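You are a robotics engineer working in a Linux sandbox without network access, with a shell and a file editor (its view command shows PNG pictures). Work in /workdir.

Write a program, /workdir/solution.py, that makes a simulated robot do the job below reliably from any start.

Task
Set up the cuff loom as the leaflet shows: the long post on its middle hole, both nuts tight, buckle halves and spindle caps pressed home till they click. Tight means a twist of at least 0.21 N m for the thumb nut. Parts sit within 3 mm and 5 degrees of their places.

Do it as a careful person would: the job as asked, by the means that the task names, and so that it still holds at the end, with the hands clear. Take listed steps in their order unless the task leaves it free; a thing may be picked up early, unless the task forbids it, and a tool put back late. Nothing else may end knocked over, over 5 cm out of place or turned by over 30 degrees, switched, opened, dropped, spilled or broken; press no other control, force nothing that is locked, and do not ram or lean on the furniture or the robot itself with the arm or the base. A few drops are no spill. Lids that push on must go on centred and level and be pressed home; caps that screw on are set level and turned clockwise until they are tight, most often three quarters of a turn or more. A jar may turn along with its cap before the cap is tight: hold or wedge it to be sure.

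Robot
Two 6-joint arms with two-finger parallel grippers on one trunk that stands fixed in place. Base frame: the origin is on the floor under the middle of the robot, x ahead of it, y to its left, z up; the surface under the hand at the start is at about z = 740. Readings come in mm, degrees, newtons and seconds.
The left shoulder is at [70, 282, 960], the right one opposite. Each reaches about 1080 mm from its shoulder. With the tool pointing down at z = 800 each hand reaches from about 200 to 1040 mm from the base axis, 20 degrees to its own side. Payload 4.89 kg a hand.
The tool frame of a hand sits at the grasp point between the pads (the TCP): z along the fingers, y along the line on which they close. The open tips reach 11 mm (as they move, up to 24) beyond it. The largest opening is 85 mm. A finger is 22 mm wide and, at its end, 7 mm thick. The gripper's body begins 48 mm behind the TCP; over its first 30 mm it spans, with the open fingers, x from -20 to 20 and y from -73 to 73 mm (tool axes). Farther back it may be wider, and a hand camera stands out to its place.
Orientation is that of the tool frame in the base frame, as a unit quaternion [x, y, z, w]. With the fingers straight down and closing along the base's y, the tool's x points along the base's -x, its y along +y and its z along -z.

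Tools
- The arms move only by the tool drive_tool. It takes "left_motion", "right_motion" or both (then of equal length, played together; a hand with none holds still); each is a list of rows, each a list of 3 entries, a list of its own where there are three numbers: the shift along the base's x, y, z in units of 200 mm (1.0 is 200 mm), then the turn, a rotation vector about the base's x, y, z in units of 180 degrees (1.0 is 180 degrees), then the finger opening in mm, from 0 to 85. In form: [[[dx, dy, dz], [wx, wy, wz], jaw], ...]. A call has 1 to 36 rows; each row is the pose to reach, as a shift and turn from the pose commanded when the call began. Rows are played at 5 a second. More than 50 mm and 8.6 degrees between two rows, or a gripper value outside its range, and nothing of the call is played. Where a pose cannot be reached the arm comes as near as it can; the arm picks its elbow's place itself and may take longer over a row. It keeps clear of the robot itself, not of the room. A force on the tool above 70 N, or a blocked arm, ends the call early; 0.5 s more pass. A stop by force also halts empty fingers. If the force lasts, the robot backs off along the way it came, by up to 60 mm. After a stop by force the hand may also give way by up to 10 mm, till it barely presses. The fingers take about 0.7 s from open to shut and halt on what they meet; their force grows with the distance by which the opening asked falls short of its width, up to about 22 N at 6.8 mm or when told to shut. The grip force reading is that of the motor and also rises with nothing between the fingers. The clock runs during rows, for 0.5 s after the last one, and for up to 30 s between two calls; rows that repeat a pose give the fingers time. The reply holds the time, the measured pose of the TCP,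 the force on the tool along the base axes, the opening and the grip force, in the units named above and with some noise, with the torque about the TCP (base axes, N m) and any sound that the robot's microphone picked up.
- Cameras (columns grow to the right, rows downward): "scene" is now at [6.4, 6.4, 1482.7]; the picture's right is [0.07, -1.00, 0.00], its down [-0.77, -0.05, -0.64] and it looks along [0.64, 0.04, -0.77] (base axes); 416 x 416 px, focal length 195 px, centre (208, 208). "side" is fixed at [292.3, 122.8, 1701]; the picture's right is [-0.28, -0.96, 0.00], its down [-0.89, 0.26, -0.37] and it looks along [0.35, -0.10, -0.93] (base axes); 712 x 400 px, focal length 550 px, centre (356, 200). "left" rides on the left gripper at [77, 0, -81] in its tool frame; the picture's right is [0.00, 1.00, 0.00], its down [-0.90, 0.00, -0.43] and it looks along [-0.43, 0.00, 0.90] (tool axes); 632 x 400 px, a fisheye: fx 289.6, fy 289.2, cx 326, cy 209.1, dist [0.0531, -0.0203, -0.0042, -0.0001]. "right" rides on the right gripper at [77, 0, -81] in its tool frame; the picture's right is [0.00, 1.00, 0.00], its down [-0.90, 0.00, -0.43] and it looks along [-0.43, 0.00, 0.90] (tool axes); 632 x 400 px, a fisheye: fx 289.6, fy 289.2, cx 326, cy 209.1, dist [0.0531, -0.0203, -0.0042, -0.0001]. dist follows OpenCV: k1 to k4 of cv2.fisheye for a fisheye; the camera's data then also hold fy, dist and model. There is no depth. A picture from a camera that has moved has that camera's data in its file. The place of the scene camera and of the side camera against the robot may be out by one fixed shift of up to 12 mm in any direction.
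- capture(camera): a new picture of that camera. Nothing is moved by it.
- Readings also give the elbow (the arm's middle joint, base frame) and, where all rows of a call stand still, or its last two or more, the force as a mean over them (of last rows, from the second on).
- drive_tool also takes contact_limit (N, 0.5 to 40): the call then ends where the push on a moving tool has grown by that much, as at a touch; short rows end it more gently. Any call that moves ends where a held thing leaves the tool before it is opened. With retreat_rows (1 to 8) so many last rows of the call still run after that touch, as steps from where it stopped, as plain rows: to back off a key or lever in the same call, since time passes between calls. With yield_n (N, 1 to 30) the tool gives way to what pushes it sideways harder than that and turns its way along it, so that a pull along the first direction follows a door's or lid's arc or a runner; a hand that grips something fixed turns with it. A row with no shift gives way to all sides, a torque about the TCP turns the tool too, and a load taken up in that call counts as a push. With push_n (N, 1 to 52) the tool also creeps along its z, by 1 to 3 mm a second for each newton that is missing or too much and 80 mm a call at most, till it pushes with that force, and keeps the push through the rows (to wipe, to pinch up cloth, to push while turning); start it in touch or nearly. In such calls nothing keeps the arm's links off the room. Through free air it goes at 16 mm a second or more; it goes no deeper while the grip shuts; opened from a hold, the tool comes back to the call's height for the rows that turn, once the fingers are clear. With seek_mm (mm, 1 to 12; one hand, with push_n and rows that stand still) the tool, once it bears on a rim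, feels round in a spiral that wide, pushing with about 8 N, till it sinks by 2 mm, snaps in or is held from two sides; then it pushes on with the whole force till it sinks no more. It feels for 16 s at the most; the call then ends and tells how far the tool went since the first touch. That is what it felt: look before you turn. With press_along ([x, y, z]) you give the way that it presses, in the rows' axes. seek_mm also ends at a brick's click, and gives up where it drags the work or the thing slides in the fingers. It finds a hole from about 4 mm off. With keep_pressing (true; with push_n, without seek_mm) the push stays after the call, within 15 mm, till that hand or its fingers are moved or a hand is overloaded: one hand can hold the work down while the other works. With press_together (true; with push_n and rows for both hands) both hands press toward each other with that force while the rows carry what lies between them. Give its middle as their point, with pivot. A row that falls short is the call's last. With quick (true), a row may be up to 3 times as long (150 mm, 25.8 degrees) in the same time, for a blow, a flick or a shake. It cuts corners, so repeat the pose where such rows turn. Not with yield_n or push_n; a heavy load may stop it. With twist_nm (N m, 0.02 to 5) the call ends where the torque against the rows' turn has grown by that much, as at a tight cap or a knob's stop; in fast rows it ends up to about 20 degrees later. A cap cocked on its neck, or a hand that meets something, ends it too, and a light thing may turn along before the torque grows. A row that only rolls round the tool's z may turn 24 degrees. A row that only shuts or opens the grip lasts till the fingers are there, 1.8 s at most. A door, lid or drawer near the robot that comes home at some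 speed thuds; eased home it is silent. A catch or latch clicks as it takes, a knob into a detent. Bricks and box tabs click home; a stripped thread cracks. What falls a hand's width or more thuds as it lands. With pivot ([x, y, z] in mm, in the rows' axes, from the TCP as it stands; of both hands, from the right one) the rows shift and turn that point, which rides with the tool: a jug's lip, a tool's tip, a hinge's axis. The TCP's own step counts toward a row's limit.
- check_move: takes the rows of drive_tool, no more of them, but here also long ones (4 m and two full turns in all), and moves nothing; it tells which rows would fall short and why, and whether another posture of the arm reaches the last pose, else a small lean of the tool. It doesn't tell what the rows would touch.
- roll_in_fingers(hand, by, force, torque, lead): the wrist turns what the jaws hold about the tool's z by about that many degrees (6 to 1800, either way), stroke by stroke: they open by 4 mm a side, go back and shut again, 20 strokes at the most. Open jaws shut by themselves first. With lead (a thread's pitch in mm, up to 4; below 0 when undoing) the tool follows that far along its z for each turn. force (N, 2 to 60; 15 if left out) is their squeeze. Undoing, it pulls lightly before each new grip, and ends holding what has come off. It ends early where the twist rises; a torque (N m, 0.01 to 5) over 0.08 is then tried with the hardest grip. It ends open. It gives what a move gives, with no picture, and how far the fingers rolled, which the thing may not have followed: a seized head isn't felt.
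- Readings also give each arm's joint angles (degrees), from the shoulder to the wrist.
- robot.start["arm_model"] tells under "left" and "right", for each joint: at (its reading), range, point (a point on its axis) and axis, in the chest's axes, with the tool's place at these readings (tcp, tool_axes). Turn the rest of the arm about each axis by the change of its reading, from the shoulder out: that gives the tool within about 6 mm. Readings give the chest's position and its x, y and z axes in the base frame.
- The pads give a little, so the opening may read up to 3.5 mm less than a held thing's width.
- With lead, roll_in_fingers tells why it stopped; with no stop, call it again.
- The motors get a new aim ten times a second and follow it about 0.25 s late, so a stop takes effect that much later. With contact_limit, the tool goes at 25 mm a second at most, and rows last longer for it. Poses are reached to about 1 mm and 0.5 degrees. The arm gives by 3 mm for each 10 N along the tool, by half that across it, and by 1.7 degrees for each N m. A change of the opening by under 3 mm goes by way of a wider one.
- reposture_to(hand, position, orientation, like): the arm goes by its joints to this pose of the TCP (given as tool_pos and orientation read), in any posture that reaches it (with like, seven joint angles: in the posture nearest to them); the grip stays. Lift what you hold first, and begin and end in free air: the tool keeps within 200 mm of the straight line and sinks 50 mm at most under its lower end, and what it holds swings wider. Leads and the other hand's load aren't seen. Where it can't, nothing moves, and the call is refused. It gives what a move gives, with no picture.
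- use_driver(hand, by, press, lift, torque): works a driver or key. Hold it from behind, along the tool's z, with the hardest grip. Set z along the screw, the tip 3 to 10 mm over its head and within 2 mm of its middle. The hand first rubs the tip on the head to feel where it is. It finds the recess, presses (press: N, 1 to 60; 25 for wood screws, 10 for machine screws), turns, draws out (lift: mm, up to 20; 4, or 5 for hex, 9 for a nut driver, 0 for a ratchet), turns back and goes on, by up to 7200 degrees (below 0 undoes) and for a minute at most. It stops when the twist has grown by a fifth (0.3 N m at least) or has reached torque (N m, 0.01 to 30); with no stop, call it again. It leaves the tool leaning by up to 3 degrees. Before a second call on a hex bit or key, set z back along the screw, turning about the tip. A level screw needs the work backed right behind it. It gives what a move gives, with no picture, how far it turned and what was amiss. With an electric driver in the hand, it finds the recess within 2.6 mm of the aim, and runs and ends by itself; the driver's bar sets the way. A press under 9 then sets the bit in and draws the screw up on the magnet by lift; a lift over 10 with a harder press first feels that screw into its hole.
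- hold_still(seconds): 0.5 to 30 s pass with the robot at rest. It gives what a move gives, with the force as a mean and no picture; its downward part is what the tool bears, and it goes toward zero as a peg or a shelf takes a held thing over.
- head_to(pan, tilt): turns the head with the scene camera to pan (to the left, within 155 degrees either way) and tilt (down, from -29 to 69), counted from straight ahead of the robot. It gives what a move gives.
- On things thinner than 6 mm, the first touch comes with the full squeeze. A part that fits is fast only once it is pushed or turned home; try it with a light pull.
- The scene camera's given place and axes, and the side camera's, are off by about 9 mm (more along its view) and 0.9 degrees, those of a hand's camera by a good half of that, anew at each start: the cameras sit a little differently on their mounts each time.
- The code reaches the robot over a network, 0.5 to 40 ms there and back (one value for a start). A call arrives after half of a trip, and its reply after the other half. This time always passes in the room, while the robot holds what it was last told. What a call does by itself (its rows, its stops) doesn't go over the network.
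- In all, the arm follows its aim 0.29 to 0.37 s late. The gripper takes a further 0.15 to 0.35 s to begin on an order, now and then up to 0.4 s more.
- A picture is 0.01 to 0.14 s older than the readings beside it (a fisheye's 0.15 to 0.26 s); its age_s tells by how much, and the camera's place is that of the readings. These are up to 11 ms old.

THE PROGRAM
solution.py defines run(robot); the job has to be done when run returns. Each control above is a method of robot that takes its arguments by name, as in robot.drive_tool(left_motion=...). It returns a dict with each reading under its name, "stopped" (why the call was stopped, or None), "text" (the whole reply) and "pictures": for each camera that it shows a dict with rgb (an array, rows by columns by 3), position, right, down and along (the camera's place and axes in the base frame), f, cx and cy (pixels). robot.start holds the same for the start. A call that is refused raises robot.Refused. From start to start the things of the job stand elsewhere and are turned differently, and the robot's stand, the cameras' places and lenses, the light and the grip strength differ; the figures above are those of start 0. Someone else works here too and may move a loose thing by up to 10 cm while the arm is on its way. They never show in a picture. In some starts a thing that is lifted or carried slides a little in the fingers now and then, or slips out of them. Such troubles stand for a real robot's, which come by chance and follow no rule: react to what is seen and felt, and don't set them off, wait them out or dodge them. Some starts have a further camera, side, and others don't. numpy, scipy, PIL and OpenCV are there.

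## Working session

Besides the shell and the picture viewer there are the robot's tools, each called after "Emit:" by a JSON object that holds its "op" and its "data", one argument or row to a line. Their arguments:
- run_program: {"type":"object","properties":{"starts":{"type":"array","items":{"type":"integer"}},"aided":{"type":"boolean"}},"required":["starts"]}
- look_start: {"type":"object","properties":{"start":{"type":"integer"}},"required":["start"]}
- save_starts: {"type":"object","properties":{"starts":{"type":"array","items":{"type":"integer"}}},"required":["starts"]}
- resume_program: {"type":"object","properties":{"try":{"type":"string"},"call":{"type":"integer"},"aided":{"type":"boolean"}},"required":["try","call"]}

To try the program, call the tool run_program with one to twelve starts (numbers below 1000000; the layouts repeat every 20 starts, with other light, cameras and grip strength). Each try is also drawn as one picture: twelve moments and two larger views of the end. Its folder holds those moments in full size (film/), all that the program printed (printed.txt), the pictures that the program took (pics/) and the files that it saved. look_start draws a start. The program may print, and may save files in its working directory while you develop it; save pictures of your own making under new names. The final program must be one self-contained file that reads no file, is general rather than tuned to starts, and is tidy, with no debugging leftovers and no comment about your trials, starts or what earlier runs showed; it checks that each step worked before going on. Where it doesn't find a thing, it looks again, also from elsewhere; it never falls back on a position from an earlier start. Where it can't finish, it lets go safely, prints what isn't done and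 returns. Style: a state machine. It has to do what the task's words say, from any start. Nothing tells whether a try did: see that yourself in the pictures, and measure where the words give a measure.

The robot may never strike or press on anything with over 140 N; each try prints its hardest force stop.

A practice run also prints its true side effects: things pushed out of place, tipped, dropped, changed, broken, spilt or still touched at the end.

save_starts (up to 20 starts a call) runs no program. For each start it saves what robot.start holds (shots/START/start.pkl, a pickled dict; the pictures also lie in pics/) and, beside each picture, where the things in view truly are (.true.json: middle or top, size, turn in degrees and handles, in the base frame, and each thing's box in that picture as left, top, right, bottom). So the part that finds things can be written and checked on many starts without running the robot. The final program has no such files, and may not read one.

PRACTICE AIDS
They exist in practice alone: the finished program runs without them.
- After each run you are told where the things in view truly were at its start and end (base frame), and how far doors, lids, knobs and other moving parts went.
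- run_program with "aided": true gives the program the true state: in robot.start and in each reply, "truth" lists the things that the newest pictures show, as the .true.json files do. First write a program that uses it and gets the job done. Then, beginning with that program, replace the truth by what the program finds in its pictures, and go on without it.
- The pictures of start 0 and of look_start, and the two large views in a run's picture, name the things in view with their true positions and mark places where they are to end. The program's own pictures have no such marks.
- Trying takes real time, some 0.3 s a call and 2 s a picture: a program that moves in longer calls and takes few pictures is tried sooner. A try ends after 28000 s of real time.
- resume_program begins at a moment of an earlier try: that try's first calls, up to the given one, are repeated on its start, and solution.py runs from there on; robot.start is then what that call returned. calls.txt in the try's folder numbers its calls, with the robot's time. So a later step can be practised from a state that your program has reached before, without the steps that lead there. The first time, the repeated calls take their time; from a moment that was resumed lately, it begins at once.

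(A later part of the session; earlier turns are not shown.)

```bash
cd /workdir && cat src/a_head.py src/b_geom.py src/c_shape.py src/c_shape2.py src/c_shape3.py src/c_shape4.py
```

```text
"""Sets up the cuff loom: posts, thumb nuts, buckle halves, spindles, bobbins and caps.

Things are found by colour in the hand cameras' pictures and measured by fitting the edges of
their shapes. A state machine takes the leaflet's steps in order, checks each and repeats what
didn't work. Lengths are in mm, angles in degrees, forces in N.
"""
from functools import cached_property, lru_cache
from itertools import product

import cv2
import numpy as np
from scipy.spatial.transform import Rotation

# ----------------------------------------------------------------------------- poses

UP = np.array([0.0, 0.0, 1.0])


def unit(v):
    v = np.asarray(v, float)
    return v / np.maximum(np.linalg.norm(v, axis=-1, keepdims=True), 1e-12)


def wrap(angle, period=360.0):
    return (angle + period / 2) % period - period / 2


def turn(vector):
    """Rotation matrix of a rotation vector in degrees."""
    return cv2.Rodrigues(np.radians(np.asarray(vector, float)))[0]


def turn_vector(matrix):
    return Rotation.from_matrix(matrix).as_rotvec(degrees=True)


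def heading(vector):
    return float(np.degrees(np.arctan2(vector[1], vector[0])))


def aligned(axis):
    """The attitude with its z along an axis and its y level."""
    return turn([0, 0, heading(axis)]) @ turn([0, np.degrees(np.arccos(np.clip(axis[2], -1, 1))), 0])


def distance(a, b):
    return float(np.linalg.norm(np.subtract(a, b)))


def cheapest(options):
    """The option with the lowest first entry."""
    return min(options, key=lambda option: option[0])


def best_first(options):
    return sorted(options, key=lambda option: -option[0])


class Pose:
    """A rigid frame: rotation R and origin p."""

    def __init__(self, R=None, p=(0, 0, 0)):
        self.R = np.eye(3) if R is None else np.array(R, float)
        self.p = np.array(p, float)

    @staticmethod
    def flat(x, y, z, yaw=0.0):
        return Pose(turn([0, 0, yaw]), (x, y, z))

    def __matmul__(self, other):
        return Pose(self.R @ other.R, self.R @ other.p + self.p)

    def __call__(self, points):
        return np.asarray(points, float) @ self.R.T + self.p

    def inv(self):
        return Pose(self.R.T, -self.R.T @ self.p)

    def shifted(self, shift):
        return Pose(self.R, self.p + shift)

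    def at_height(self, z):
        return Pose(self.R, (*self.p[:2], z))

    def turned(self, vector, point):
        """This frame turned about a point."""
        return Pose(turn(vector), point) @ self.shifted(-point)

    @property
    def yaw(self):
        return heading(self.R[:, 0])

    @property
    def tilt(self):
        return float(np.degrees(np.arccos(np.clip(self.R[2, 2], -1, 1))))


def pointing_down(point, yaw):
    """The tool pose with the fingers straight down and its x (the camera's side) toward yaw."""
    return Pose(turn([0, 0, yaw]) @ np.diag([1.0, -1.0, -1.0]), point)


def facing(tool):
    """The yaw that a tool would have without its lean."""
    return heading(tool.R[:, 1]) + 90


class Unknown:
    """A pose that a fit may move, by about `spread` along and about the axes of `frame`."""

    def __init__(self, pose, spread, frame=None):
        self.pose, self.frame = pose, frame or Pose(p=pose.p)
        self.local, self.spread = self.frame.inv() @ pose, np.array(spread, float)
        self.free, self.values = np.flatnonzero(self.spread), np.zeros(6)

    def moved(self, step):
        values = self.values + step
        return self.frame @ Pose(turn(values[3:]), values[:3]) @ self.local

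    def move(self, step):
        self.pose, self.values = self.moved(step), self.values + step

# ----------------------------------------------------------------------------- shapes

# For each material, the mix of red, green and blue in which it stands out from grey things.
CONTRAST = {
    "red": (1.0, -0.5, -0.5), "blue": (-0.9, 0.0, 0.9), "brass": (0.5, 0.5, -1.0),
    "orange": (0.9, 0.0, -0.9), "green": (-0.3, 1.0, -0.7), "wood": (1.0, 0.0, -1.0),
    "black": (-0.33, -0.33, -0.33), "metal": (0.0, 0.0, 0.0),
}
MATERIALS = list(CONTRAST)
MIX = np.array([CONTRAST[m] for m in MATERIALS] + [(0.0, 0.0, 0.0)])
METAL = MATERIALS.index("metal")


def circle(x, y, z, radius, sides=24):
    a = np.arange(sides) * 2 * np.pi / sides
    return np.c_[x + radius * np.cos(a), y + radius * np.sin(a), np.full(sides, z)]


class Shape:
    """A thing made of convex solids, with points along its edges and the faces beside them."""

    def __init__(self, spacing=2.0, rounding=0.0):
        self.spacing, self.rounding = spacing, rounding
        self.solids = []
        self.samples = []

    def solid(self, lower, upper, material, smooth=False, edges=True):
        """The convex solid between two rings of corners."""
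        lower, upper = np.array(lower, float), np.array(upper, float)
        middle = (lower.mean(0) + upper.mean(0)) / 2
        lower_next, upper_next = np.roll(lower, -1, 0), np.roll(upper, -1, 0)
        normals = [np.cross(upper_next - lower, upper - lower_next)]
        for ring in (lower, upper):
            normals.append(np.cross(ring - ring[0], np.roll(ring, -1, 0) - ring[0]).sum(0)[None])
        normals = unit(np.vstack(normals))
        anchors = np.vstack([lower, lower[:1], upper[:1]])
        normals *= np.sign(((anchors - middle) * normals).sum(1))[:, None]
        self.solids.append((normals, (normals * anchors).sum(1), MATERIALS.index(material),
                            np.vstack([lower, upper])))
        for i in range(len(lower) if edges else 0):
            self.edge(lower[i], lower_next[i], normals[i], normals[-2], material)
            self.edge(upper[i], upper_next[i], normals[i], normals[-1], material)
            self.edge(lower[i], upper[i], normals[i], normals[(i - 1) % len(lower)], material, smooth)
        return self

    def edge(self, a, b, face, other_face, material, smooth=False, hole=False):
        count = max(1, int(np.linalg.norm(b - a) / self.spacing + 0.123))
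        for t in (np.arange(count) + 0.5) / count:
            self.samples.append([*(a + t * (b - a)), *unit(b - a), *face, *other_face,
                                 MATERIALS.index(material), smooth, hole])

    def box(self, x0, x1, y0, y1, z0, z1, material, edges=True):
        corners = [(x0, y0), (x1, y0), (x1, y1), (x0, y1)]
        return self.solid([(*c, z0) for c in corners], [(*c, z1) for c in corners], material,
                          edges=edges)

    def wedge(self, back, front, material):
        """A taper along x between two rectangles, each (x, y0, y1, z0, z1)."""
        rings = [[(x, y0, z0), (x, y1, z0), (x, y1, z1), (x, y0, z1)]
                 for x, y0, y1, z0, z1 in (back, front)]
        return self.solid(*rings, material)

    def round(self, x, y, z0, z1, radius, material, top_radius=None, sides=24, edges=True):
        grow = 2 / (1 + np.cos(np.pi / sides))
        return self.solid(circle(x, y, z0, radius * grow, sides),
                          circle(x, y, z1, (top_radius or radius) * grow, sides),
                          material, smooth=True, edges=edges)

    def hole(self, x, y, z, radius, material, side=1.0):
        """The rim of a hole in a level face."""
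        rim = circle(x, y, z, radius * 1.009, 24)
        for a, b in zip(rim, np.roll(rim, -1, 0)):
            self.edge(a, b, side * UP, unit(np.array([x, y, z]) - (a + b) / 2), material, hole=True)
        return self

    def done(self):
        table = np.array(self.samples, float).reshape(-1, 15)
        self.points, self.tangents = table[:, 0:3], table[:, 3:6]
        self.faces = table[:, 6:12].reshape(-1, 2, 3)
        self.material = table[:, 12].astype(int)
        self.smooth, self.is_hole = table[:, 13] > 0, table[:, 14] > 0
        self.corners = np.vstack([s[3] for s in self.solids])
        self.starts = np.cumsum([0] + [len(s[3]) for s in self.solids])
        self.middles = np.array([s[3].mean(0) for s in self.solids])
        self.radii = np.array([np.linalg.norm(s[3] - s[3].mean(0), axis=1).max() for s in self.solids])
        self.middle = (self.corners.min(0) + self.corners.max(0)) / 2
        self.radius = np.linalg.norm(self.corners - self.middle, axis=1).max()
        return self

    def rounded(self, index, rays):
        """Where these points of the outline show along these rays, the edges being rounded."""
        faces, side = self.faces[index], unit(np.cross(rays, self.tangents[index]))
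        inward = faces.sum(1) / (1 + faces.prod(1).sum(1))[:, None]
        side *= np.sign((side * inward).sum(1))[:, None]
        outline = (np.einsum("nfk,nk->nf", faces, rays).prod(1) < 0) & ~self.is_hole[index]
        return self.points[index] + self.rounding * (side - inward) * outline[:, None]

    def in_the_way(self, eye, point, material):
        """The solids that may hide a point of some material, or be taken for it."""
        return [i for i, (normals, offsets, own, _) in enumerate(self.solids)
                if own == material or not ((normals @ eye > offsets) & (normals @ point > offsets)).any()]

    def cast(self, origin, rays):
        """How far each ray goes till it meets the shape, and the material there (-1: none)."""
        depth, material = np.full(len(rays), np.inf), np.full(len(rays), -1)
        toward = self.middles - origin
        close = (toward ** 2).sum(1)[:, None] - (toward @ rays.T) ** 2 <= self.radii[:, None] ** 2
        for i in np.flatnonzero(close.any(1)):
            (normals, offsets, own, _), index = self.solids[i], np.flatnonzero(close[i])
            slope = normals @ rays[index].T + 1e-12
            t = (offsets - normals @ origin)[:, None] / slope
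            enter, leave = np.where(slope < 0, t, -np.inf).max(0), np.where(slope > 0, t, np.inf).min(0)
            hit = (enter < leave) & (enter > 0) & (enter < depth[index])
            depth[index[hit]], material[index[hit]] = enter[hit], own
        return depth, material
# ----------------------------------------------------------------------------- the kit

BED_TOP, STUD_TOP, FOOT, BUCKLE_BASE, BUCKLE = 18.0, 42.0, 8.0, 48.5, 12.6
STUDS = {"short": -185.0, "long": 165.0}
TAB_HOLES = {"orange": (-45.0, 75.0), "green": (45.0, 75.0)}


def bed_shape():
    """The origin is under the long plate's middle; x runs to the long post, y to the tab."""
    shape = Shape(5.0).box(-219.5, 219.5, -41.8, 41.8, 0, 17.7, "metal")
    shape.box(-69.9, 69.9, 41.8, 104.9, 0, 17.7, "metal")
    for side in (1, -1):
        shape.box(-215, 215, side * 21, side * 25, 17.7, 21.8, "metal")
    shape.spacing = 1.5
    for x, y in TAB_HOLES.values():
        shape.hole(x, y, BED_TOP, 4.2, "metal")
    for x in STUDS.values():
        shape.round(x, 0, BED_TOP, STUD_TOP, 3.7, "metal", sides=16)
    return shape.done()


def add_prongs(shape, x, z, material):
    low, high, tip = z - 3.6, z + 3.6, (z - 2.05, z + 2.05)
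    shape.box(x, x + 20, -2.4, 2.4, low, high, material)
    shape.wedge((x + 20, -2.4, 2.4, low, high), (x + 24.3, -1.35, 1.35, *tip), material)
    for side in (1, -1):
        shape.box(x, x + 10.5, side * 9.7, side * 12.6, low, high, material)
        shape.box(x + 10.5, x + 15.5, side * 9.7, side * 13.8, low, high, material)
        shape.wedge((x + 15.5, side * 9.7, side * 13.8, low, high),
                    (x + 23.4, side * 8.1, side * 10.3, *tip), material)
    return shape


def add_socket(shape, x, z, material):
    top = z + BUCKLE
    shape.box(x - 8.4, x, -16.85, 16.85, z, top, material)
    shape.box(x - 31.7, x - 26.2, -16.85, 16.85, z, top, material)
    shape.box(x - 26.2, x - 8.4, -11.65, 11.65, z + 0.4, z + 2, material)
    return shape.box(x - 26.2, x - 8.4, -11.65, 11.65, top - 2, top - 0.4, material)


def add_loop(shape, x):
    for side in (1, -1):
        shape.box(x - 9.6, x, side * 13.3, side * 16.7, 3.3, 9.5, "red")
    return shape.box(x - 13.8, x - 9.6, -16.7, 16.7, 3.3, 9.5, "red")


def post_shape(foot_length, holes):
    """The origin is under the tower's middle; x is the way that the buckle faces."""
    shape = Shape(1.5, 1.1).box(-foot_length, 8.5, -20, 20, 0, FOOT, "blue")
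    shape.box(-8.5, 8.5, -20, 20, FOOT, BUCKLE_BASE, "blue")
    for x in holes:
        shape.hole(x, 0, FOOT, 4.7, "blue")
    return shape


def long_post_shape():
    shape = post_shape(96.3, (-44.2, -64.3, -84.4))
    shape.box(-9.3, 10.3, -16.7, 16.7, BUCKLE_BASE, BUCKLE_BASE + BUCKLE, "black")
    return add_prongs(shape, 10.3, BUCKLE_BASE + BUCKLE / 2, "black").done()


def short_post_shape():
    return add_socket(post_shape(55.95, (-44.0,)), 22.7, BUCKLE_BASE, "black").done()


def tongue_shape():
    shape = Shape(1.5, 0.7).box(-11.4, 0, -16.6, 16.6, 0, BUCKLE, "red")
    return add_loop(add_prongs(shape, 0, BUCKLE / 2, "red"), -11.4).done()


def socket_shape():
    return add_loop(add_socket(Shape(1.5, 0.7), 0, 0, "red"), -31.5).done()


def nut_shape():
    shape = Shape(1.5, 0.7).round(0, 0, 5, 15, 14.6, "brass").round(0, 0, 0, 5, 7.7, "brass")
    shape.hole(0, 0, 15, 4.2, "brass").hole(0, 0, 0, 4.2, "brass", -1)
    return shape.hole(0, 0, 0, 7.7, "brass", -1).done()


def spindle_shape():
    shape = Shape(1.5).round(0, 0, 0, 14, 4, "metal", sides=16).round(0, 0, 14, 18, 9, "metal")
    shape.round(0, 0, 18, 73.8, 3.9, "metal", sides=16)
    return shape.round(0, 0, 73.8, 75, 3.9, "metal", 2.8, sides=16).done()


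def bobbin_shape(colour):
    shape = Shape(2.0, 0.6).round(0, 0, 3.2, 40.8, 22.4, colour)
    shape.round(0, 0, 0, 3.2, 26, colour, sides=48).round(0, 0, 40.8, 44, 26, colour, sides=48)
    return shape.hole(0, 0, 44, 4.45, colour).hole(0, 0, 0, 4.45, colour, -1).done()


def cap_shape():
    shape = Shape(1.5, 0.4).round(0, 0, 0, 13.5, 9.85, "black")
    return shape.round(0, 0, 13.5, 17.8, 9.85, "black", 6.1).done()


def block_shape():
    """The wooden block in which the spindles are kept."""
    return Shape(2.0).box(-49.7, 49.7, -19.7, 19.7, 0, 15.7, "wood").done()
# ----------------------------------------------------------------------------- the hand

def tip_reach(opening):
    """How far the finger tips stand beyond the TCP."""
    return float(np.sqrt(57.49 ** 2 - (opening / 2 - 5.7) ** 2) - 33.0)


def gripper_shape(opening):
    """Rough bodies of both fingers in the tool frame, to know what they hide."""
    shape, tip = Shape(), tip_reach(opening)
    for side in (1, -1):
        for half, inner, outer, back, front in ((11.8, -0.6, 8.5, -38, 0), (9, 7, 14.5, -45, -2),
                                                (20.5, -2, 16, -80, -35), (15, 12, 36, -80, -41),
                                                (15, 30, 50, -90, -55)):
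            shape.box(-half, half, side * (opening / 2 + inner), side * (opening / 2 + outer),
                      tip + back, tip + front, "black", edges=False)
    return shape.box(-21, 21, -40, 40, -80, -38, "black", edges=False).done()


@lru_cache(maxsize=None)
def hand_points(width, opening, swept=True):
    """Points all over the hand as it opens round a width, with the room it sweeps in closing."""
    tip, half, points = tip_reach(width), opening / 2, []
    for box in ((-11, 11, width / 2 if swept else half, half + 8, tip - 38, tip),
                (-11, 11, half, half + 14.5, tip - 38, tip - 12),
                (-20, 20, half, min(half + 36, 73), tip - 55, tip - 35),
                (-20, 20, 0, min(half + 50, 73), -80, tip - 55),
                (-45, 45, 0, 45, -200, -78), (40, 105, 0, 30, -110, -64)):
        low, high = np.array(box[::2]), np.array(box[1::2])
        spacing = 5 if high[2] > tip - 20 else 10
        steps = [np.linspace(a, b, int((b - a) / spacing) + 2) for a, b in zip(low, high)]
        grid = np.array(list(product(*steps)))
        points.append(grid[((grid == low) | (grid == high)).any(1)])
    return np.vstack([np.vstack(points) * (1, side, 1) for side in (1, -1)])
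# ----------------------------------------------------------------------------- parts and holds

class Hold:
    """A way to grip a part: the tool's pose in the part's frame, and the width between the pads.

    With a `direct` hold the part can be mounted; with any other it has to be set down first.
    """

    def __init__(self, grasp, width, spare=16.0, penalty=0.0, direct=True, shrink=5.0):
        self.grasp, self.width, self.opening, self.narrowest = grasp, width, width + spare, width - shrink
        self.penalty, self.direct = penalty, direct


class Kind:
    """A sort of part.

    Upright, it is gripped across its y: `grip` is its width there and the x and z of the finger
    tips. Lying otherwise it is taken by one of the `pinches`: (point, yaw of the tool, width).
    """

    def __init__(self, name, shape, material, size, grip=(0, 0, 0), pinches=(), is_round=False,
                 reversible=False):
        self.name, self.shape, self.material, self.size = name, shape, material, size
        self.pinches, self.is_round, self.reversible = pinches, is_round, reversible
        self.turns = [Pose.flat(0, 0, 0, yaw) for yaw in range(0, 360, 10 if is_round else 360)]
        width, x, z = grip
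        self.holds = [Hold(pointing_down((x, 0, z + tip_reach(width)), yaw), width, penalty=penalty)
                      for yaw, penalty in ((180, 0), (0, 3))[:1 if is_round else 2]]

    def pinch_frames(self, pose):
        """Ways to set the pads on a part that lies so: (frame, width, shrinkage, tilt left after setting down).

        Besides its pinches, a short round part may be grabbed from any side; it then settles between the pads.
        """
        for spin, (point, yaw, width), lean in product(self.turns, self.pinches, range(-180, 180, 5)):
            for side in (0,) if self.is_round else (0, 180):
                frame = spin @ pointing_down(point, yaw + side) @ Pose(turn([0, lean, 0]))
                yield frame, width, 5, max(0, lean - 55, -33 - lean) + abs(lean) / 8
        for yaw, lean in product(range(0, 360, 10), (-20, 0, 20, 40)) if self.is_round and self is not SPINDLE else ():
            frame = pose.inv() @ pointing_down(pose(self.shape.middle), yaw) @ Pose(turn([0, lean, 0]))
            across = frame.inv()(self.shape.corners)[:, 1]
            width = round(np.ptp(across))
            yield frame @ Pose(p=(0, across.min() + width / 2, 0)), width, width / 2, pose.tilt + 30

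    def odd_holds(self, pose):
        """Holds with a leaning tool for a part that lies so, the best first."""
        holds = []
        for frame, width, shrink, tilt_left in self.pinch_frames(pose):
            tool = pose @ frame
            if abs(tool.R[2, 1]) < 0.45 and tool.tilt > 119:
                penalty = tilt_left / 2 + 10 * abs(tool.R[2, 1]) + ((180 - tool.tilt) / 30) ** 2
                for across, beyond, spare in product((0, -4, 4, -7.5, 7.5), (9, 5.5, 3), (16, 8)):
                    slight = (across / 5) ** 2 + 12 / beyond + 16 / spare
                    holds.append(Hold(frame @ Pose(p=(across, 0, beyond - tip_reach(width))), width, spare,
                                      penalty + slight, self is SPINDLE, shrink))
        return sorted(holds, key=lambda hold: hold.penalty)

    def plainest(self, pose):
        """Of the poses in which a part is the same, the most upright, with a round one's y level."""
        middle = self.shape.middle
        if self.reversible and pose.tilt > 90:
            pose = pose @ Pose().turned([180, 0, 0], middle)
        if self.is_round:
            pose = Pose(aligned(pose.R[:, 2]), pose.p)
        return pose


class Thing:
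    def __init__(self, kind, pose):
        self.kind, self.pose = kind, pose

    @property
    def middle(self):
        return self.pose(self.kind.shape.middle)

    @property
    def corners(self):
        return self.pose(self.kind.shape.corners)

    @property
    def body(self):
        return self.kind.shape, self.pose


BED = Kind("bed", bed_shape(), "metal", 220)
POST_PINCHES = [((0, 0, 28), 0, 40), ((0, 0, 14), 0, 40), ((0, 9, 26), 90, 17), ((0, -9, 26), 90, 17)]
SHORT_POST = Kind("short post", short_post_shape(), "blue", 50, (40, 0, 19.3),
                  [*POST_PINCHES, ((-30, 0, 4), 0, 40)])
LONG_POST = Kind("long post", long_post_shape(), "blue", 62, (40, 0, 19.3),
                 [*POST_PINCHES, ((-40, 0, 4), 0, 40)])
TONGUE = Kind("buckle tongue", tongue_shape(), "red", 33, (34, -13, 2),
              [((-8, 0, 6.3), 0, 34), ((-0.5, 0, 6.3), 90, 49)], reversible=True)
SOCKET = Kind("buckle socket", socket_shape(), "red", 36, (34, -31, 2),
              [((-31, 0, 6.3), 0, 34), ((-5, 0, 6.3), 0, 34), ((-22.6, 0, 6.3), 90, 45.5)], reversible=True)
NUT = Kind("thumb nut", nut_shape(), "brass", 27, (29.5, 0, 7), [((0, 0, z), 0, 29.5) for z in (10, 8.5)], is_round=True)
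HUB = Shape(1.5).round(0, 0, 0, 5, 7.7, "brass", edges=False).hole(0, 0, 0, 7.7, "brass", -1).done()
SPINDLE = Kind("spindle", spindle_shape(), "metal", 26, (8, 0, 53),
               [((0, 0, z), 0, 8) for z in (36, 48, 60)], is_round=True)
ORANGE, GREEN = (Kind(f"{colour} bobbin", bobbin_shape(colour), colour, 54, (52, 0, 30), [((0, 0, 22), 0, 45)],
                      is_round=True, reversible=True) for colour in ("orange", "green"))
CAP = Kind("spindle cap", cap_shape(), "black", 20, (20, 0, 4), [((0, 0, 8), 0, 20)], is_round=True)
BLOCK = Kind("spindle block", block_shape(), "wood", 62)
IN_BLOCK = [Pose(p=(x, 0, 4)) for x in (-26, 26)]
```

```bash
cd /workdir && cat src/d_view.py src/d_view2.py
```

```text
# ----------------------------------------------------------------------------- pictures

MOUNT = Pose(turn([0, -25.42, 0]) @ turn([0, 0, 90]), (77.0, 0.0, -81.0))
MOUNT_SPREAD = (4, 4, 6, 0.6, 0.6, 0.6)

# Lowest hue, highest hue and least saturation of each coloured material.
TINTS = {"red": (-25, 7, 0.33), "orange": (7, 27, 0.42), "wood": (22, 43, 0.25),
         "brass": (36, 66, 0.42), "green": (85, 140, 0.18), "blue": (200, 240, 0.40)}
# The share of that saturation which is left at each brightness.
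GLARE = np.interp(np.arange(256), (150, 215, 250), (1, 0.8, 0.33))


def disc(radius):
    return cv2.getStructuringElement(cv2.MORPH_ELLIPSE, (2 * radius + 1,) * 2)


def morphed(mask, operation, radius):
    return cv2.morphologyEx(mask.astype(np.uint8), operation, disc(radius)) > 0


class View:
    """One picture of a hand camera. `mount` is that camera's place on the tool, an Unknown."""

    def __init__(self, picture, tool, opening, mount):
        self.rgb = np.asarray(picture["rgb"])
        self.tool, self.mount = tool, mount
        self.focal = np.array([picture["f"], picture.get("fy", picture["f"])], float)
        self.centre = np.array([picture["cx"], picture["cy"]], float)
        self.dist = np.array(picture["dist"], float)
        self.gripper = (gripper_shape(opening), tool)
        self.colour = self.balanced()
        self.known_masks = {}

    def balanced(self):
        """The picture scaled so that the grey of the table has no tint and a value of 160."""
        image = self.rgb.astype(np.float32)
        pixels = image[::4, ::4].reshape(-1, 3)
        light = pixels.mean(1)
        grey = pixels[(light > 70) & (light < 235) & (np.ptp(pixels, axis=1) < 0.25 * light)]
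        if len(grey) < 100:
            return image
        tint = np.median(grey / grey.mean(1, keepdims=True), axis=0)
        return image * (160.0 / np.median(grey.mean(1)) / tint).astype(np.float32)

    @property
    def camera(self):
        return self.tool @ self.mount.pose

    def bend(self, angle):
        square, k = angle * angle, self.dist
        return 1 + square * (k[0] + square * (k[1] + square * (k[2] + square * k[3])))

    def pixels(self, local):
        """Pixels of points given in the camera's frame."""
        across = np.maximum(np.hypot(local[..., 0], local[..., 1]), 1e-9)
        angle = np.minimum(np.arctan2(across, local[..., 2]), 1.5)
        scale = angle * self.bend(angle) / across
        return local[..., :2] * scale[..., None] * self.focal + self.centre

    def project(self, points):
        return self.pixels(self.camera.inv()(points))

    def rays(self, pixels):
        """Directions in the base frame along which pixels look."""
        flat = (np.asarray(pixels, float) - self.centre) / self.focal
        across = np.maximum(np.linalg.norm(flat, axis=-1), 1e-9)
        angle = across
        for _ in range(5):
            angle = across / self.bend(angle)
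        local = np.concatenate([flat * (np.sin(angle) / across)[..., None],
                                np.cos(angle)[..., None]], -1)
        return local @ self.camera.R.T

    def on_level(self, pixels, z):
        rays, origin = self.rays(pixels), self.camera.p
        return origin + rays * ((z - origin[2]) / np.minimum(rays[..., 2], -1e-3))[..., None]

    def inside(self, pixels, margin=3):
        rows, columns = self.rgb.shape[:2]
        return ((pixels[..., 0] > margin) & (pixels[..., 0] < columns - 1 - margin)
                & (pixels[..., 1] > margin) & (pixels[..., 1] < rows - 1 - margin)
                & (np.linalg.norm((pixels - self.centre) / self.focal, axis=-1) < 1.04))

    def sample(self, image, pixels, interpolation=cv2.INTER_LINEAR):
        pixels = pixels.astype(np.float32)
        return cv2.remap(image, pixels[..., 0], pixels[..., 1], interpolation)

    def cast(self, shape, pose, rays):
        return shape.cast(pose.inv()(self.camera.p), rays @ pose.R)

    def first_met(self, bodies, rays):
        """How far each ray goes till it meets one of the bodies, and the material there."""
        depth, material = np.full(len(rays), np.inf), np.full(len(rays), -1)
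        for body in bodies:
            its_depth, its_material = self.cast(*body, rays)
            depth, material = np.minimum(depth, its_depth), np.where(its_depth < depth, its_material, material)
        return depth, material

    @cached_property
    def clear(self):
        """The pixels that the hand doesn't hide."""
        rows, columns = self.rgb.shape[:2]
        grid = np.stack(np.meshgrid(np.arange(1.5, columns, 4), np.arange(1.5, rows, 4)), -1)
        open_ = self.cast(*self.gripper, self.rays(grid).reshape(-1, 3))[1] < 0
        clear = (self.inside(grid) & open_.reshape(grid.shape[:2])).astype(np.float32)
        return cv2.resize(clear, (columns, rows)) > 0.8

    def masks(self, name):
        """The pixels of a material, of the bare "table" or of "rough" places, by one or more measures."""
        if name not in self.known_masks:
            self.known_masks[name] = np.array(self.coloured(name)) & self.clear
        return self.known_masks[name]

    def coloured(self, name):
        hue, saturation, value = cv2.split(cv2.cvtColor(self.colour, cv2.COLOR_RGB2HSV))
        if name in ("table", "rough"):
            rough = cv2.morphologyEx(cv2.blur(value, (2, 2)), cv2.MORPH_GRADIENT, np.ones((3, 3))) >= 16
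            return [rough if name == "rough" else ~rough & (saturation < 0.12) & (value > 85) & (value < 205)]
        if name == "black":  # How dark it looks depends on shade and glare.
            small = np.where(self.clear, value.clip(125, 500), 160)[::4, ::4] / 2
            around = 2.0 * cv2.resize(cv2.medianBlur(small.astype(np.uint8), 41), value.shape[::-1])
            bluish = cv2.blur(self.colour[..., 2] - self.colour[..., 0], (3, 3)).clip(None, 12)
            light = (value - 2 * bluish) / around
            return [(light < most) & (saturation < 0.4) for most in (0.22, 0.3, 0.4, 0.52, 0.66)]
        low, high, least = TINTS[name]
        found = ((hue - low) % 360 < high - low) & (saturation > least * GLARE[self.rgb.max(2)]) & (value > 35)
        if name == "brass":  # It mirrors what is round it, and the lamps.
            found |= (hue > 26) & (hue < high) & (saturation > 0.3) & morphed(found, cv2.MORPH_DILATE, 5)
            found |= (self.rgb.min(2) > 215) & morphed(found, cv2.MORPH_CLOSE, 12)
        return [found]

    def draw(self, image, corner, shape, pose, solids, shades):
        """Paints solids of a shape, the farthest first, into a window of the picture."""
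        corners = np.round((self.project(pose(shape.corners)) - corner) * 8).astype(np.int32)
        depth = np.linalg.norm(pose(shape.middles) - self.camera.p, axis=1)
        for i in sorted(solids, key=lambda i: -depth[i]):
            outline = cv2.convexHull(corners[shape.starts[i]:shape.starts[i + 1]])
            cv2.fillConvexPoly(image, outline, shades[i], shift=3)

    def overlap(self, kind, pose, others=()):
        """How well a part at a pose covers its colour's patch.

        Gives the pixels in both, the pixels in either, and the pixel shift that would centre it.
        """
        shape, material, eye = kind.shape, MATERIALS.index(kind.material), self.camera.p
        middle, outline = pose(shape.middle), self.project(pose(shape.corners))
        margin = int(2 + 8 * self.focal[0] / distance(middle, eye))
        low = np.maximum(outline.min(0).astype(int) - margin, 0)
        high = np.minimum(outline.max(0).astype(int) + margin, self.rgb.shape[1::-1])
        if (high - low < 3).any():
            return 0, 0, np.zeros(2)
        image, window = np.zeros((high - low)[::-1], np.uint8), np.s_[low[1]:high[1], low[0]:high[0]]
        shades = [1 if solid[2] == material else 2 for solid in shape.solids]
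        self.draw(image, low, shape, pose, range(len(shades)), shades)
        whole = (image == 1).sum()
        for other, place in others:
            solids = other.in_the_way(*place.inv()([eye, middle]), material)
            if solids:
                self.draw(image, low, other, place, solids, [2] * len(other.solids))
        clear = self.clear[window] & (image != 2)
        model = (image == 1) & clear
        if model.sum() <= 0.3 * whole:
            return 0, 0, np.zeros(2)
        around = cv2.dilate(model.astype(np.uint8), np.ones((2 * margin + 1,) * 2)) > 0
        patch = max((mask[window] & clear & around for mask in self.masks(kind.material)),
                    key=lambda patch: (model & patch).sum() / (model | patch).sum())
        shift = np.argwhere(patch).mean(0) - np.argwhere(model).mean(0) if patch.any() else np.zeros(2)
        return int((model & patch).sum()), int((model | patch).sum()), shift[::-1]
# ----------------------------------------------------------------------------- edge fitting

class Edges:
    """The edges of a shape that a view should show, and where the picture has them."""

    def __init__(self, view, shape, pose, reach, others=()):
        self.view = view
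        pixels = view.project(pose(shape.points))
        eye = pose.inv()(view.camera.p)
        depth = np.linalg.norm(shape.points - eye, axis=1)
        rays = (shape.points - eye) / depth[:, None]
        shown = np.einsum("nfk,nk->nf", shape.faces, rays) < 0
        outline = shown[:, 0] != shown[:, 1]
        crease = shown.all(1) & ~shape.smooth & (shape.material == METAL)
        index = np.flatnonzero(np.where(shape.is_hole, shown[:, 0], outline | crease) & view.inside(pixels))
        index = index[shape.cast(eye, rays[index])[0] > depth[index] - 0.25]

        along = view.project(pose(shape.points[index] + 0.1 * shape.tangents[index])) - pixels[index]
        normal = unit(along)[:, ::-1] * (1, -1)
        outward = view.project(pose(shape.points[index] + 0.1 * shape.faces[index].sum(1)))
        normal *= np.where(((outward - pixels[index]) * normal).sum(1) < 0, -1, 1)[:, None]
        keep, materials = np.linalg.norm(along, axis=1) > 0.03, []
        for step, beyond in ((-1.5, 0), (2.0, 30)):
            beside = view.rays(pixels[index] + step * normal)
            own_depth, own = view.cast(shape, pose, beside)
            other_depth, other = view.first_met(others, beside)
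            materials.append(np.where(other_depth < own_depth, other, own))
            keep &= other_depth > depth[index] - 3
            keep &= view.cast(*view.gripper, beside)[0] > depth[index] + beyond
        (inner, outer), own = materials, shape.material[index]
        plain = shape.is_hole[index] | ((own == METAL) & ((outer == METAL) | (outer < 0)))
        keep &= plain | ((inner == own) & (outer != own))

        self.points, self.normal = shape.rounded(index[keep], rays[index[keep]]), normal[keep]
        self.search(view.project(pose(self.points)), (MIX[own] - MIX[outer])[keep], plain[keep], reach)

    def search(self, pixels, mix, plain, reach):
        """Looks across each edge for the steepest change of the right kind."""
        self.found, self.weight = pixels, np.zeros(len(pixels))
        if not len(pixels):
            return
        steps = np.arange(-np.ceil(reach) - 1.5, np.ceil(reach) + 1.6, 0.5)
        line = pixels[:, None] + steps[None, :, None] * self.normal[:, None]
        beside = 0.8 * self.normal[:, None, ::-1] * (1, -1)
        profile = sum(self.view.sample(self.view.colour, line + k * beside, cv2.INTER_CUBIC)
                      for k in (-1, 0, 1)) / 3
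        change = (profile[:, :-4] + profile[:, 1:-3] - profile[:, 3:-1] - profile[:, 4:]) / 2
        steep = np.where(plain[:, None], np.linalg.norm(change, axis=2) / 1.7,
                         np.einsum("nsc,nc->ns", change, mix))
        steps = steps[2:-2]
        peak = (steep[:, 1:-1] >= steep[:, :-2]) & (steep[:, 1:-1] > steep[:, 2:])
        merit = peak * np.maximum(steep[:, 1:-1], 0) * np.exp(-(steps[1:-1] / reach) ** 2)
        best, rows = merit.argmax(1) + 1, np.arange(len(pixels))
        before, top, after = (steep[rows, best + k] for k in (-1, 0, 1))
        offset = steps[best] + 0.25 * (before - after) / np.minimum(before - 2 * top + after, -1e-6)
        good = (merit.max(1) > 0) & (top > 4)
        self.found = pixels + np.where(good, offset, 0)[:, None] * self.normal
        self.weight = np.where(good, np.minimum(top / 20, 1), 0)

    def misses(self, pose, mount):
        """Pixels by which the edges of the shape at this pose miss those found."""
        local = ((self.view.tool @ mount).inv() @ pose)(self.points)
        return ((self.view.pixels(local) - self.found) * self.normal).sum(1)


def solve(sightings, unknowns, reach):
    """Moves the unknowns (things' poses, cameras' mounts) so that edges meet those found.

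    `sightings` pairs Edges with the Unknown of their thing. Gives the share of edges that meet.
    """
    columns = [(unknown, i) for unknown in unknowns for i in unknown.free]
    weight = np.concatenate([edges.weight for edges, _ in sightings])
    if (weight > 0).sum() < 8:
        return 0.0
    miss, slopes = [], []
    for edges, thing in sightings:
        mount = edges.view.mount
        miss.append(edges.misses(thing.pose, mount.pose))
        slopes.append(np.zeros((len(edges.weight), len(columns))))
        for k, (unknown, i) in enumerate(columns):
            if unknown in (thing, mount):
                poses = [u.moved(0.01 * np.eye(6)[i]) if u is unknown else u.pose for u in (thing, mount)]
                slopes[-1][:, k] = (edges.misses(*poses) - miss[-1]) * 100
    miss, slopes = np.concatenate(miss), np.vstack(slopes)
    prior = np.array([2.0 / unknown.spread[i] ** 2 for unknown, i in columns])
    values, step = np.array([unknown.values[i] for unknown, i in columns]), np.zeros(len(columns))
    for soft in np.array([1, 0.7, 0.5, 0.35, 0.25, 0.25]) * reach:
        weighted = slopes.T * weight / (1 + ((miss + slopes @ step) / soft) ** 2)
        step = -np.linalg.solve(weighted @ slopes + np.diag(prior), weighted @ miss + prior * values)
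    for (unknown, i), amount in zip(columns, step):
        unknown.move(amount * np.eye(6)[i])
    return float(np.mean((np.abs(miss + slopes @ step) < 1.0) & (weight > 0)))


def fit(views, shape, pose, spread, reaches=(4, 2, 2), frame=None, others=()):
    """Moves a shape till its edges lie on the pictures'. Gives the pose and the share that do."""
    thing, share = Unknown(pose, spread, frame), 0.0
    for reach in reaches:
        share = solve([(Edges(view, shape, thing.pose, reach, others), thing) for view in views],
                      [thing], reach)
    return thing.pose, share
```

```bash
cd /workdir && cat src/d_view3.py src/d_view4.py
```

```text
# ----------------------------------------------------------------------------- finding things

TABLE = 740.0
AREA = np.array([[200.0, -620.0], [1060.0, 620.0]])
ON_TABLE, ANYHOW = (10, 10, 0, 0, 0, 10), (5, 5, 5, 6, 6, 6)
LIGHT_AND_TINT = np.float32([[1 / 3, -2], [1 / 3, 0], [1 / 3, 2]])
RESTS = ((0, 0, 0), (0, 180, 0), (0, 35, 0), (0, -35, 0), (0, 80, 0), (0, -140, 0), (90, 0, 0), (-90, 0, 0))


def near(bodies, point, reach):
    return [(shape, pose) for shape, pose in bodies
            if distance(pose(shape.middle), point) < reach + shape.radius]


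def showing(views, point, reach=600.0):
    """The views that have a point in their frame, not too far off, the nearest first."""
    views = sorted(views, key=lambda view: distance(point, view.camera.p))
    return [view for view in views if view.inside(view.project(point)) and distance(point, view.camera.p) < reach]


def likeness(views, kind, pose, others=()):
    """The share of overlap between a part and its colour's patches, over all views."""
    both, either = np.array([view.overlap(kind, pose, others)[:2] for view in views]).T
    if not either.any():
        return 0.0
    return float(np.average(both / np.maximum(either, 1), weights=np.sqrt(either)))


def patches(views, kind, others):
    """Where unknown things of a part's colour and about its size may lie, as (spot, view)."""
    found = []
    for view, mask in ((view, mask) for view in views for mask in view.masks(kind.material)):
        mask = cv2.morphologyEx(mask.astype(np.uint8), cv2.MORPH_CLOSE, np.ones((3, 3)))
        _, _, stats, middles = cv2.connectedComponentsWithStats(mask)
        spots = view.on_level(middles, TABLE + 10)
        depth = np.linalg.norm(spots - view.camera.p, axis=1)
        width = np.sqrt(stats[:, 4]) * depth / view.focal[0]
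        keep = ((stats[:, 4] > 25) & (width > 0.35 * kind.size) & (width < 1.9 * kind.size)
                & (spots[:, :2] > AREA[0]).all(1) & (spots[:, :2] < AREA[1]).all(1)
                & (view.first_met(others, view.rays(middles))[1] != MATERIALS.index(kind.material)))
        found += [(-depth[i], spots[i], view) for i in np.flatnonzero(keep)]
    return [(spot, view) for _, spot, view in best_first(found)]


def centred(views, kind, pose, others=(), level=True):
    """Shifts a part onto its colour's patches, on its level or freely."""
    for _ in range(2):
        middle = pose(kind.shape.middle)
        stiffness, pull = np.diag([1e-3, 1e-3, 1e6 if level else 0.02]), np.zeros(3)
        for view in views:
            ray = view.rays(view.project(middle) + view.overlap(kind, pose, others)[2])
            across = np.eye(3) - np.outer(ray, ray)
            stiffness, pull = stiffness + across, pull + across @ (view.camera.p - middle)
        pose = pose.shifted(np.linalg.solve(stiffness, pull))
    return pose


def settle(views, kind, pose, others=(), spread=ON_TABLE, reaches=(4, 2, 2), frame=None):
    """Fits a part that lies about at a pose. Gives its merit (0 to 1) and its pose."""
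    frame, others = frame or Pose(p=pose(kind.shape.middle)), near(others, pose.p, 150)
    pose, share = fit(views, kind.shape, pose, spread, reaches, frame, others)
    if kind.material == "metal":
        return share, pose
    if kind is NUT:  # Only its hub tells which way up it is.
        rim = np.concatenate([[0], *(Edges(view, HUB, pose, 1, others).weight for view in views)])
        share += 0.6 * max(0.0, rim.mean() - 0.2)
    return 0.7 * likeness(views, kind, pose, others) + 0.3 * share, pose


def guesses(views, kind, point, rests, others, level):
    """The ways in which a part may lie with its middle near a point, as (likeness, pose)."""
    found = []
    for rest in rests:
        for yaw in range(0, 360, 360 if kind.is_round and rest[1] % 180 == rest[0] else 15):
            attitude = turn(yaw * UP) @ turn(rest)
            pose = centred(views, kind, Pose(attitude, point - attitude @ kind.shape.middle), others, level)
            found.append((likeness(views, kind, pose, others), pose))
    return best_first(found)


def standing(views, kinds, others=(), calibrated=True, rests=RESTS[:1]):
    """Where the views may show parts of one colour upright on the table, as (merit, thing).

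    Once the cameras are calibrated, all views that have the place in frame must agree on its pose.
    """
    found = []
    for spot, view in patches(views, kinds[0], others):
        claims = [merit for merit, thing in found if distance(thing.middle, spot) < thing.kind.size]
        if max(claims, default=0) > 0.8 or len(claims) > 8 * len(kinds):
            continue
        around, seeing = near(others, spot, 150), showing(views, spot)[:6] or [view]
        for kind in kinds:
            point = view.on_level(view.project(spot), TABLE + kind.shape.middle[2])
            for alike, pose in guesses([view], kind, point, rests, around, level=True)[:3]:
                if alike < 0.45:
                    break
                merit, pose = settle([view], kind, pose, around)
                if not calibrated:
                    merit = (merit + np.mean([likeness([other], kind, centred([other], kind, pose)) or 0.5
                                              for other in seeing])) / 2
                elif merit > 0.45 and len(seeing) > 1:
                    merit, pose = settle(seeing, kind, centred(seeing, kind, pose, around), around)
                found.append((merit, Thing(kind, kind.plainest(pose))))
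    return ranked(found)


def in_space(views, kind, spot, view, others):
    """The point on a view's ray to a spot at which most views show a part's colour, if they do."""
    ray = unit(spot - view.camera.p)
    far = min(view.first_met(others, ray[None])[0][0], (TABLE - view.camera.p[2]) / ray[2])
    points = view.camera.p + (far - np.arange(8, 90, 3))[:, None] * ray
    shares = []
    for other in views:
        blur = kind.size / 6 * other.focal[0] / distance(spot, other.camera.p)
        colour, clear = (other.sample(cv2.GaussianBlur(mask.astype(np.float32), (0, 0), blur),
                                      other.project(points[None]))[0]
                         for mask in (other.masks(kind.material).mean(0), other.clear))
        shares.append(colour + 0.4 * (1 - clear))
    score = np.mean(shares, axis=0) - (points[:, 2] - TABLE) / 1000
    return points[score.argmax()] if score.max() > 0.35 else None


def climb(views, kind, pose, others):
    """Turns a part step by step so that it covers its colour's patches better."""
    alike = likeness(views, kind, pose, others)
    for angle in (16, 16, 8, 8, 4, 4):
        for axis in np.vstack([np.eye(3), -np.eye(3)]):
            trial = centred(views, kind, pose.turned(angle * axis, pose(kind.shape.middle)), others, level=False)
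            alike, pose = best_first([(alike, pose), (likeness(views, kind, trial, others), trial)])[0]
    return pose


def resting(views, kind, pose, others, relief):
    """A part slid along the line of sight of its best view till it rests on something."""
    view = max(views, key=lambda view: likeness([view], kind, centred([view], kind, pose, others), others))
    for _ in range(2):
        pose = centred([view], kind, pose, others)
        ray = pose(kind.shape.middle) - view.camera.p
        pose = pose.shifted(-ray / ray[2] * relief.gaps(pose(kind.shape.points))[0])
    return pose


def tumbled(views, kind, others):
    """Where the views may show a part in any attitude and on top of anything, as (merit, thing)."""
    found, tried, relief = [], [], Relief(others)
    for spot, view in patches(views, kind, others):
        seeing = showing(views, spot)[:3]
        point = in_space(seeing, kind, spot, view, others) if len(seeing) > 1 else None
        if point is None or any(distance(point, other) < 0.6 * kind.size for other in tried):
            continue
        tried.append(point)
        around, starts = near(others, point, 100), []
        for alike, pose in guesses(seeing, kind, point, RESTS, around, level=False):
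            pose = kind.plainest(pose)
            if alike > 0.4 and all(distance(pose.R, other.R) > 0.6 for other in starts):
                starts.append(pose)
        for start in ([climb(seeing, kind, pose, around) for pose in starts[:6]] + starts * kind.is_round
                      + [resting(seeing, kind, pose, around, relief) for pose in starts[:12]]):
            merit, pose = settle(seeing, kind, start, around, ANYHOW, (5, 3, 2, 2))
            found.append((merit - 0.03, Thing(kind, kind.plainest(pose))))
    return found


def ranked(found):
    """The best of each group of candidates that claim the same place, best first."""
    best = []
    for merit, thing in best_first(found):
        if all(distance(thing.middle, other.middle) > 0.4 * (thing.kind.size + other.kind.size)
               for _, other in best):
            best.append((merit, thing))
    return best


def edge_map(views, low, high, z, step, faint=20.0):
    """The directions of the edges that the views show on a level, as doubled-angle vectors."""
    x, y = np.meshgrid(*(np.arange(low[k], high[k], step / 2) for k in (0, 1)))
    grid = np.stack([x, y, np.full_like(x, z)], -1)
    total, count = np.zeros(x.shape, np.complex64), np.zeros(x.shape, np.float32)
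    for view in views:
        pixels = view.project(grid)
        image = cv2.GaussianBlur(view.sample(view.colour, pixels), (0, 0), 0.8) @ LIGHT_AND_TINT
        slope = (cv2.Sobel(image, -1, 1, 0) + 1j * cv2.Sobel(image, -1, 0, 1)) / 8
        seen = cv2.erode(view.sample(view.clear.astype(np.float32), pixels), np.ones((5, 5)))
        seen *= (350 / np.linalg.norm(grid - view.camera.p, axis=2)) ** 3
        total += seen * (slope ** 2).sum(2) / ((np.abs(slope) ** 2).sum(2) + faint)
        count += seen
    total /= count + 0.2
    return cv2.GaussianBlur(np.dstack([total.real, total.imag]), (0, 0), 2.0)[::2, ::2].copy()


def match_outline(edges, low, step, points, tangents, yaws):
    """Slides an outline over an edge map. Gives its best place for each yaw, best first."""
    half, best = int(np.linalg.norm(points[:, :2], axis=1).max() / step) + 2, []
    edges = cv2.copyMakeBorder(edges, half, half, half, half, cv2.BORDER_CONSTANT)
    for yaw in yaws:
        frame = Pose.flat(0, 0, 0, yaw)
        cells = np.round(frame(points)[:, :2] / step).astype(int) + half
        along = frame(tangents)
        across = -(along[:, 0] + 1j * along[:, 1]) ** 2
        outline = np.zeros((2 * half + 1, 2 * half + 1, 2), np.float32)
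        outline[cells[:, 1], cells[:, 0]] = np.c_[across.real, across.imag]
        _, score, _, cell = cv2.minMaxLoc(cv2.matchTemplate(edges, outline, cv2.TM_CCORR))
        best.append((score / np.linalg.norm(outline, axis=2).sum(),
                     Pose.flat(*(low + step * np.array(cell)), TABLE, yaw)))
    return best_first(best)


def bed_in(views, others, step=3.0):
    """The bed's pose and the share of its edges that the views bear out."""
    bed = BED.shape
    top = (np.abs(bed.points[:, 2] - BED_TOP) < 5) & (bed.faces[:, :, 2].max(1) > 0.9) & ~bed.is_hole
    top &= np.hypot(np.abs(bed.points[:, 0] + 10) - 175, bed.points[:, 1]) > 6
    edges = edge_map(views, *AREA, TABLE + BED_TOP, step)
    pose = match_outline(edges, AREA[0], step, bed.points[top], bed.tangents[top], range(0, 360, 2))[0][1]
    fits = [fit(views, bed, pose @ Pose.flat(0, 0, 0, flip), ON_TABLE, (5, 3, 2), others=others)
            for flip in (0, 180)]
    return max(fits, key=lambda entry: entry[1])


def calibrate(views, things):
    """Finds how the cameras sit on the hands, from things that stood still for all the views."""
    unknowns = {thing: Unknown(thing.pose, (20, 20, 0, 0, 0, 0 if thing.kind.is_round else 20))
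                for thing in things}
    pairs, sightings = [], []
    for thing in things:
        for view in showing(views, thing.middle, 520):
            merit, pose = settle([view], thing.kind, centred([view], thing.kind, thing.pose))
            if merit > 0.7:
                pairs.append((view, thing))
                sightings.append((Edges(view, thing.kind.shape, pose, 2), unknowns[thing]))
    everything = [*unknowns.values(), *{id(view.mount): view.mount for view in views}.values()]
    for reach in (12, 3, 2, 2) if pairs else ():
        if reach == 2:
            sightings = [(Edges(view, *thing.body, reach, [t.body for t in things if t is not thing]),
                          unknowns[thing]) for view, thing in pairs]
        solve(sightings, everything, reach)
        for thing in things:
            thing.pose = unknowns[thing].pose
# ----------------------------------------------------------------------------- heights

CLEAR, BLOCKED = 840.0, 60.0


class Relief:
    """How high things stand over each spot of the table, once for each margin round them."""

    CELL, MARGINS, COSTS = 1.5, (0, 1, 3, 5, 8), (BLOCKED, 12, 5, 2, 0.7, 0)
    GRID = np.dstack(np.broadcast_arrays(*np.meshgrid(*(np.arange(*ends, 1.5) for ends in AREA.T)), TABLE))

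    def __init__(self, bodies, ground=0.0):
        heights = (self.GRID[..., 2] + ground).astype(np.float32)
        solids = [pose(solid[3]) for shape, pose in bodies for solid in shape.solids]
        for corners in sorted(solids, key=lambda corners: corners[:, 2].max()):
            cv2.fillConvexPoly(heights, cv2.convexHull(self.cells(corners)), float(corners[:, 2].max()))
        self.heights = np.dstack([cv2.dilate(heights, disc(margin)) for margin in self.MARGINS])

    def cells(self, points):
        cells = np.round((points[..., :2] - AREA[0]) / self.CELL)
        return np.clip(cells, 0, np.subtract(self.GRID.shape[1::-1], 1)).astype(np.int32)

    def under(self, points):
        cells = self.cells(points)
        return self.heights[cells[..., 1], cells[..., 0]]

    def gaps(self, points):
        """For each margin, by how much the points stay above everything."""
        return (points[..., 2:] - self.under(points)).min(-2)

    def cost(self, points):
        gaps = self.gaps(points)
        return self.COSTS[(gaps > 0.7).sum()] + max(0.0, -gaps[0])


# ----------------------------------------------------------------------------- a dropped spindle

class SpindleFinder:
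    """Finds a spindle, which has no colour of its own, by its outline in views of one spot."""

    REACH, MARGIN = 120, 80
    # One side of the outline: point (along the axis, across the line of sight, toward the eye),
    # tangent and weight. Edges that run on beyond the ends count against it.
    SIDE = np.array([(x, 4, 0, 1, 0, 0, 1) for x in (-34, -28, -13, -5, 3, 11, 19, 27, 34)]
                    + [(x, 1.5, 0, 0, 1, 0, 1.5) for x in (-37.5, 37.5)]
                    + [(x, 4, 0, 1, 0, 0, -1) for x in (-44, 44)]
                    + [(-21.5 + 2 * np.sign(z), 9 * y, 9 * z, 0, -z, y, 1.5)
                       for y, z, _ in np.roll(circle(0, 0, 0, 1, 12), 2, 0)[:5].round(2)])
    OUTLINE = np.vstack([SIDE, SIDE * (1, -1, 1, 1, -1, 1, 1)])

    def __init__(self, views, spot, others):
        self.views, self.spot, self.others = views, spot, others
        self.low, self.relief = spot[:2] - self.REACH - self.MARGIN, Relief(others)
        self.maps, self.random = [self.new_edges(view) for view in views], np.random.default_rng(0)

    def new_edges(self, view):
        """The edges of grey things in a view, as cast on the table, without those of known things."""
        size = 2 * (self.REACH + self.MARGIN)
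        edges = edge_map([view], self.low, self.low + size, TABLE, 1.0, faint=3.0)[:size, :size].copy()
        for shape, pose in near(self.others, self.spot, size / 2):
            for point in view.on_level(view.project(pose(Edges(view, shape, pose, 1).points)), TABLE):
                cv2.circle(edges, np.round(point[:2] - self.low).astype(int).tolist(), 3, (0, 0), -1)
        grid = np.dstack(np.broadcast_arrays(*np.meshgrid(*(self.low[:, None] + np.arange(size))), TABLE))
        colour = view.sample(view.colour, view.project(grid))
        grey = (np.ptp(colour, axis=2) < 0.22 * colour.max(2)) & (colour.max(2) > 65)
        return edges @ (1, 1j) * cv2.dilate(grey.astype(np.uint8), np.ones((5, 5)))

    def best(self, middles, axes):
        """The one of these spindles whose outline the views bear out best, as (evidence, middle, axis)."""
        evidence = np.zeros(len(middles))
        for view, edges in zip(self.views, self.maps):
            eye = view.camera.p
            side = unit(np.cross(axes, middles - eye))
            frames = np.stack([axes, side, np.cross(axes, side)], 1)
            rays, tangents = (middles - eye)[:, None] + self.OUTLINE[:, :3] @ frames, self.OUTLINE[:, 3:6] @ frames
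            slopes = rays[..., :2] / rays[..., 2:]
            x, y = np.clip(eye[:2] + slopes * (TABLE - eye[2]) - self.low + 0.5, 0, len(edges) - 1).astype(int).T
            along = (tangents[..., :2] - slopes * tangents[..., 2:]) @ (1, -1j)
            met = -(edges[y, x].T * along ** 2 / (np.abs(along) ** 2 + 1e-3)).real.reshape(len(middles), 2, -1)
            evidence += (0.7 * met.min(1) + 0.3 * met.mean(1)) @ self.SIDE[:, 6] / self.SIDE[:, 6].clip(0).sum()
        i = evidence.argmax()
        return evidence[i] / len(self.views), middles[i], axes[i]

    def resting(self, cell, upright):
        """The best of many spindles that lie or stand at random on whatever is in a cell."""
        count = 600 if upright else 1200
        axes = unit(self.random.normal(size=(count, 3)) * (1, 1, 0.2) + 1000 * upright * UP)
        middles = self.spot + np.c_[cell + self.random.uniform(-10, 10, (count, 2)), np.zeros(count)]
        underside = middles[:, None] + np.linspace(-36, 36, 6)[:, None] * axes[:, None]
        underside[..., 2] -= (1.5,) if upright else (4, 9, 4, 4, 4, 4)
        return self.best(middles - self.relief.gaps(underside)[:, :1] * UP, axes)

    def refined(self, middle, axis):
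        """Tries ever smaller changes, and between them slides and reversals along the axis."""
        for size in (0.5, 0, 1, 0, 1, 0.5, 0, 0.5, 0.25, 0.25):
            shifts, slides, turns = self.random.normal(size=(3, 300, 3)) * np.sign(np.arange(300))[:, None]
            middles = middle + size * shifts * (1, 1, 4) + (4 * size or 20) * slides[:, :1] * axis
            axes = unit(axis + size * turns * (0.05, 0.05, 0.15)) * (1 if size else np.copysign(1, turns[:, :1] + 1e-9))
            evidence, middle, axis = self.best(middles, axes)
        return evidence, Thing(SPINDLE, Pose(aligned(axis), middle - SPINDLE.shape.middle[2] * axis))

    def candidates(self):
        """Spindles that rest on something, as (merit, thing)."""
        cells, guessed, found = list(product(range(-self.REACH, self.REACH + 1, 20), repeat=2)), [], []
        for upright, count in ((False, 27), (True, 12)):
            starts = best_first(self.resting(cell, upright) for cell in cells)[:count]
            guessed += ranked(self.refined(*start[1:]) for start in starts)[:count // 3]
        for evidence, thing in guessed:
            share, thing.pose = settle(self.views, SPINDLE, thing.pose, self.others, (3, 3, 3, 4, 4, 4), (3, 2, 2))
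            if self.relief.gaps(thing.pose(SPINDLE.shape.points))[0] > -6:
                found.append((1.2 * evidence + 0.6 * share, Thing(SPINDLE, SPINDLE.plainest(thing.pose))))
        return found
```

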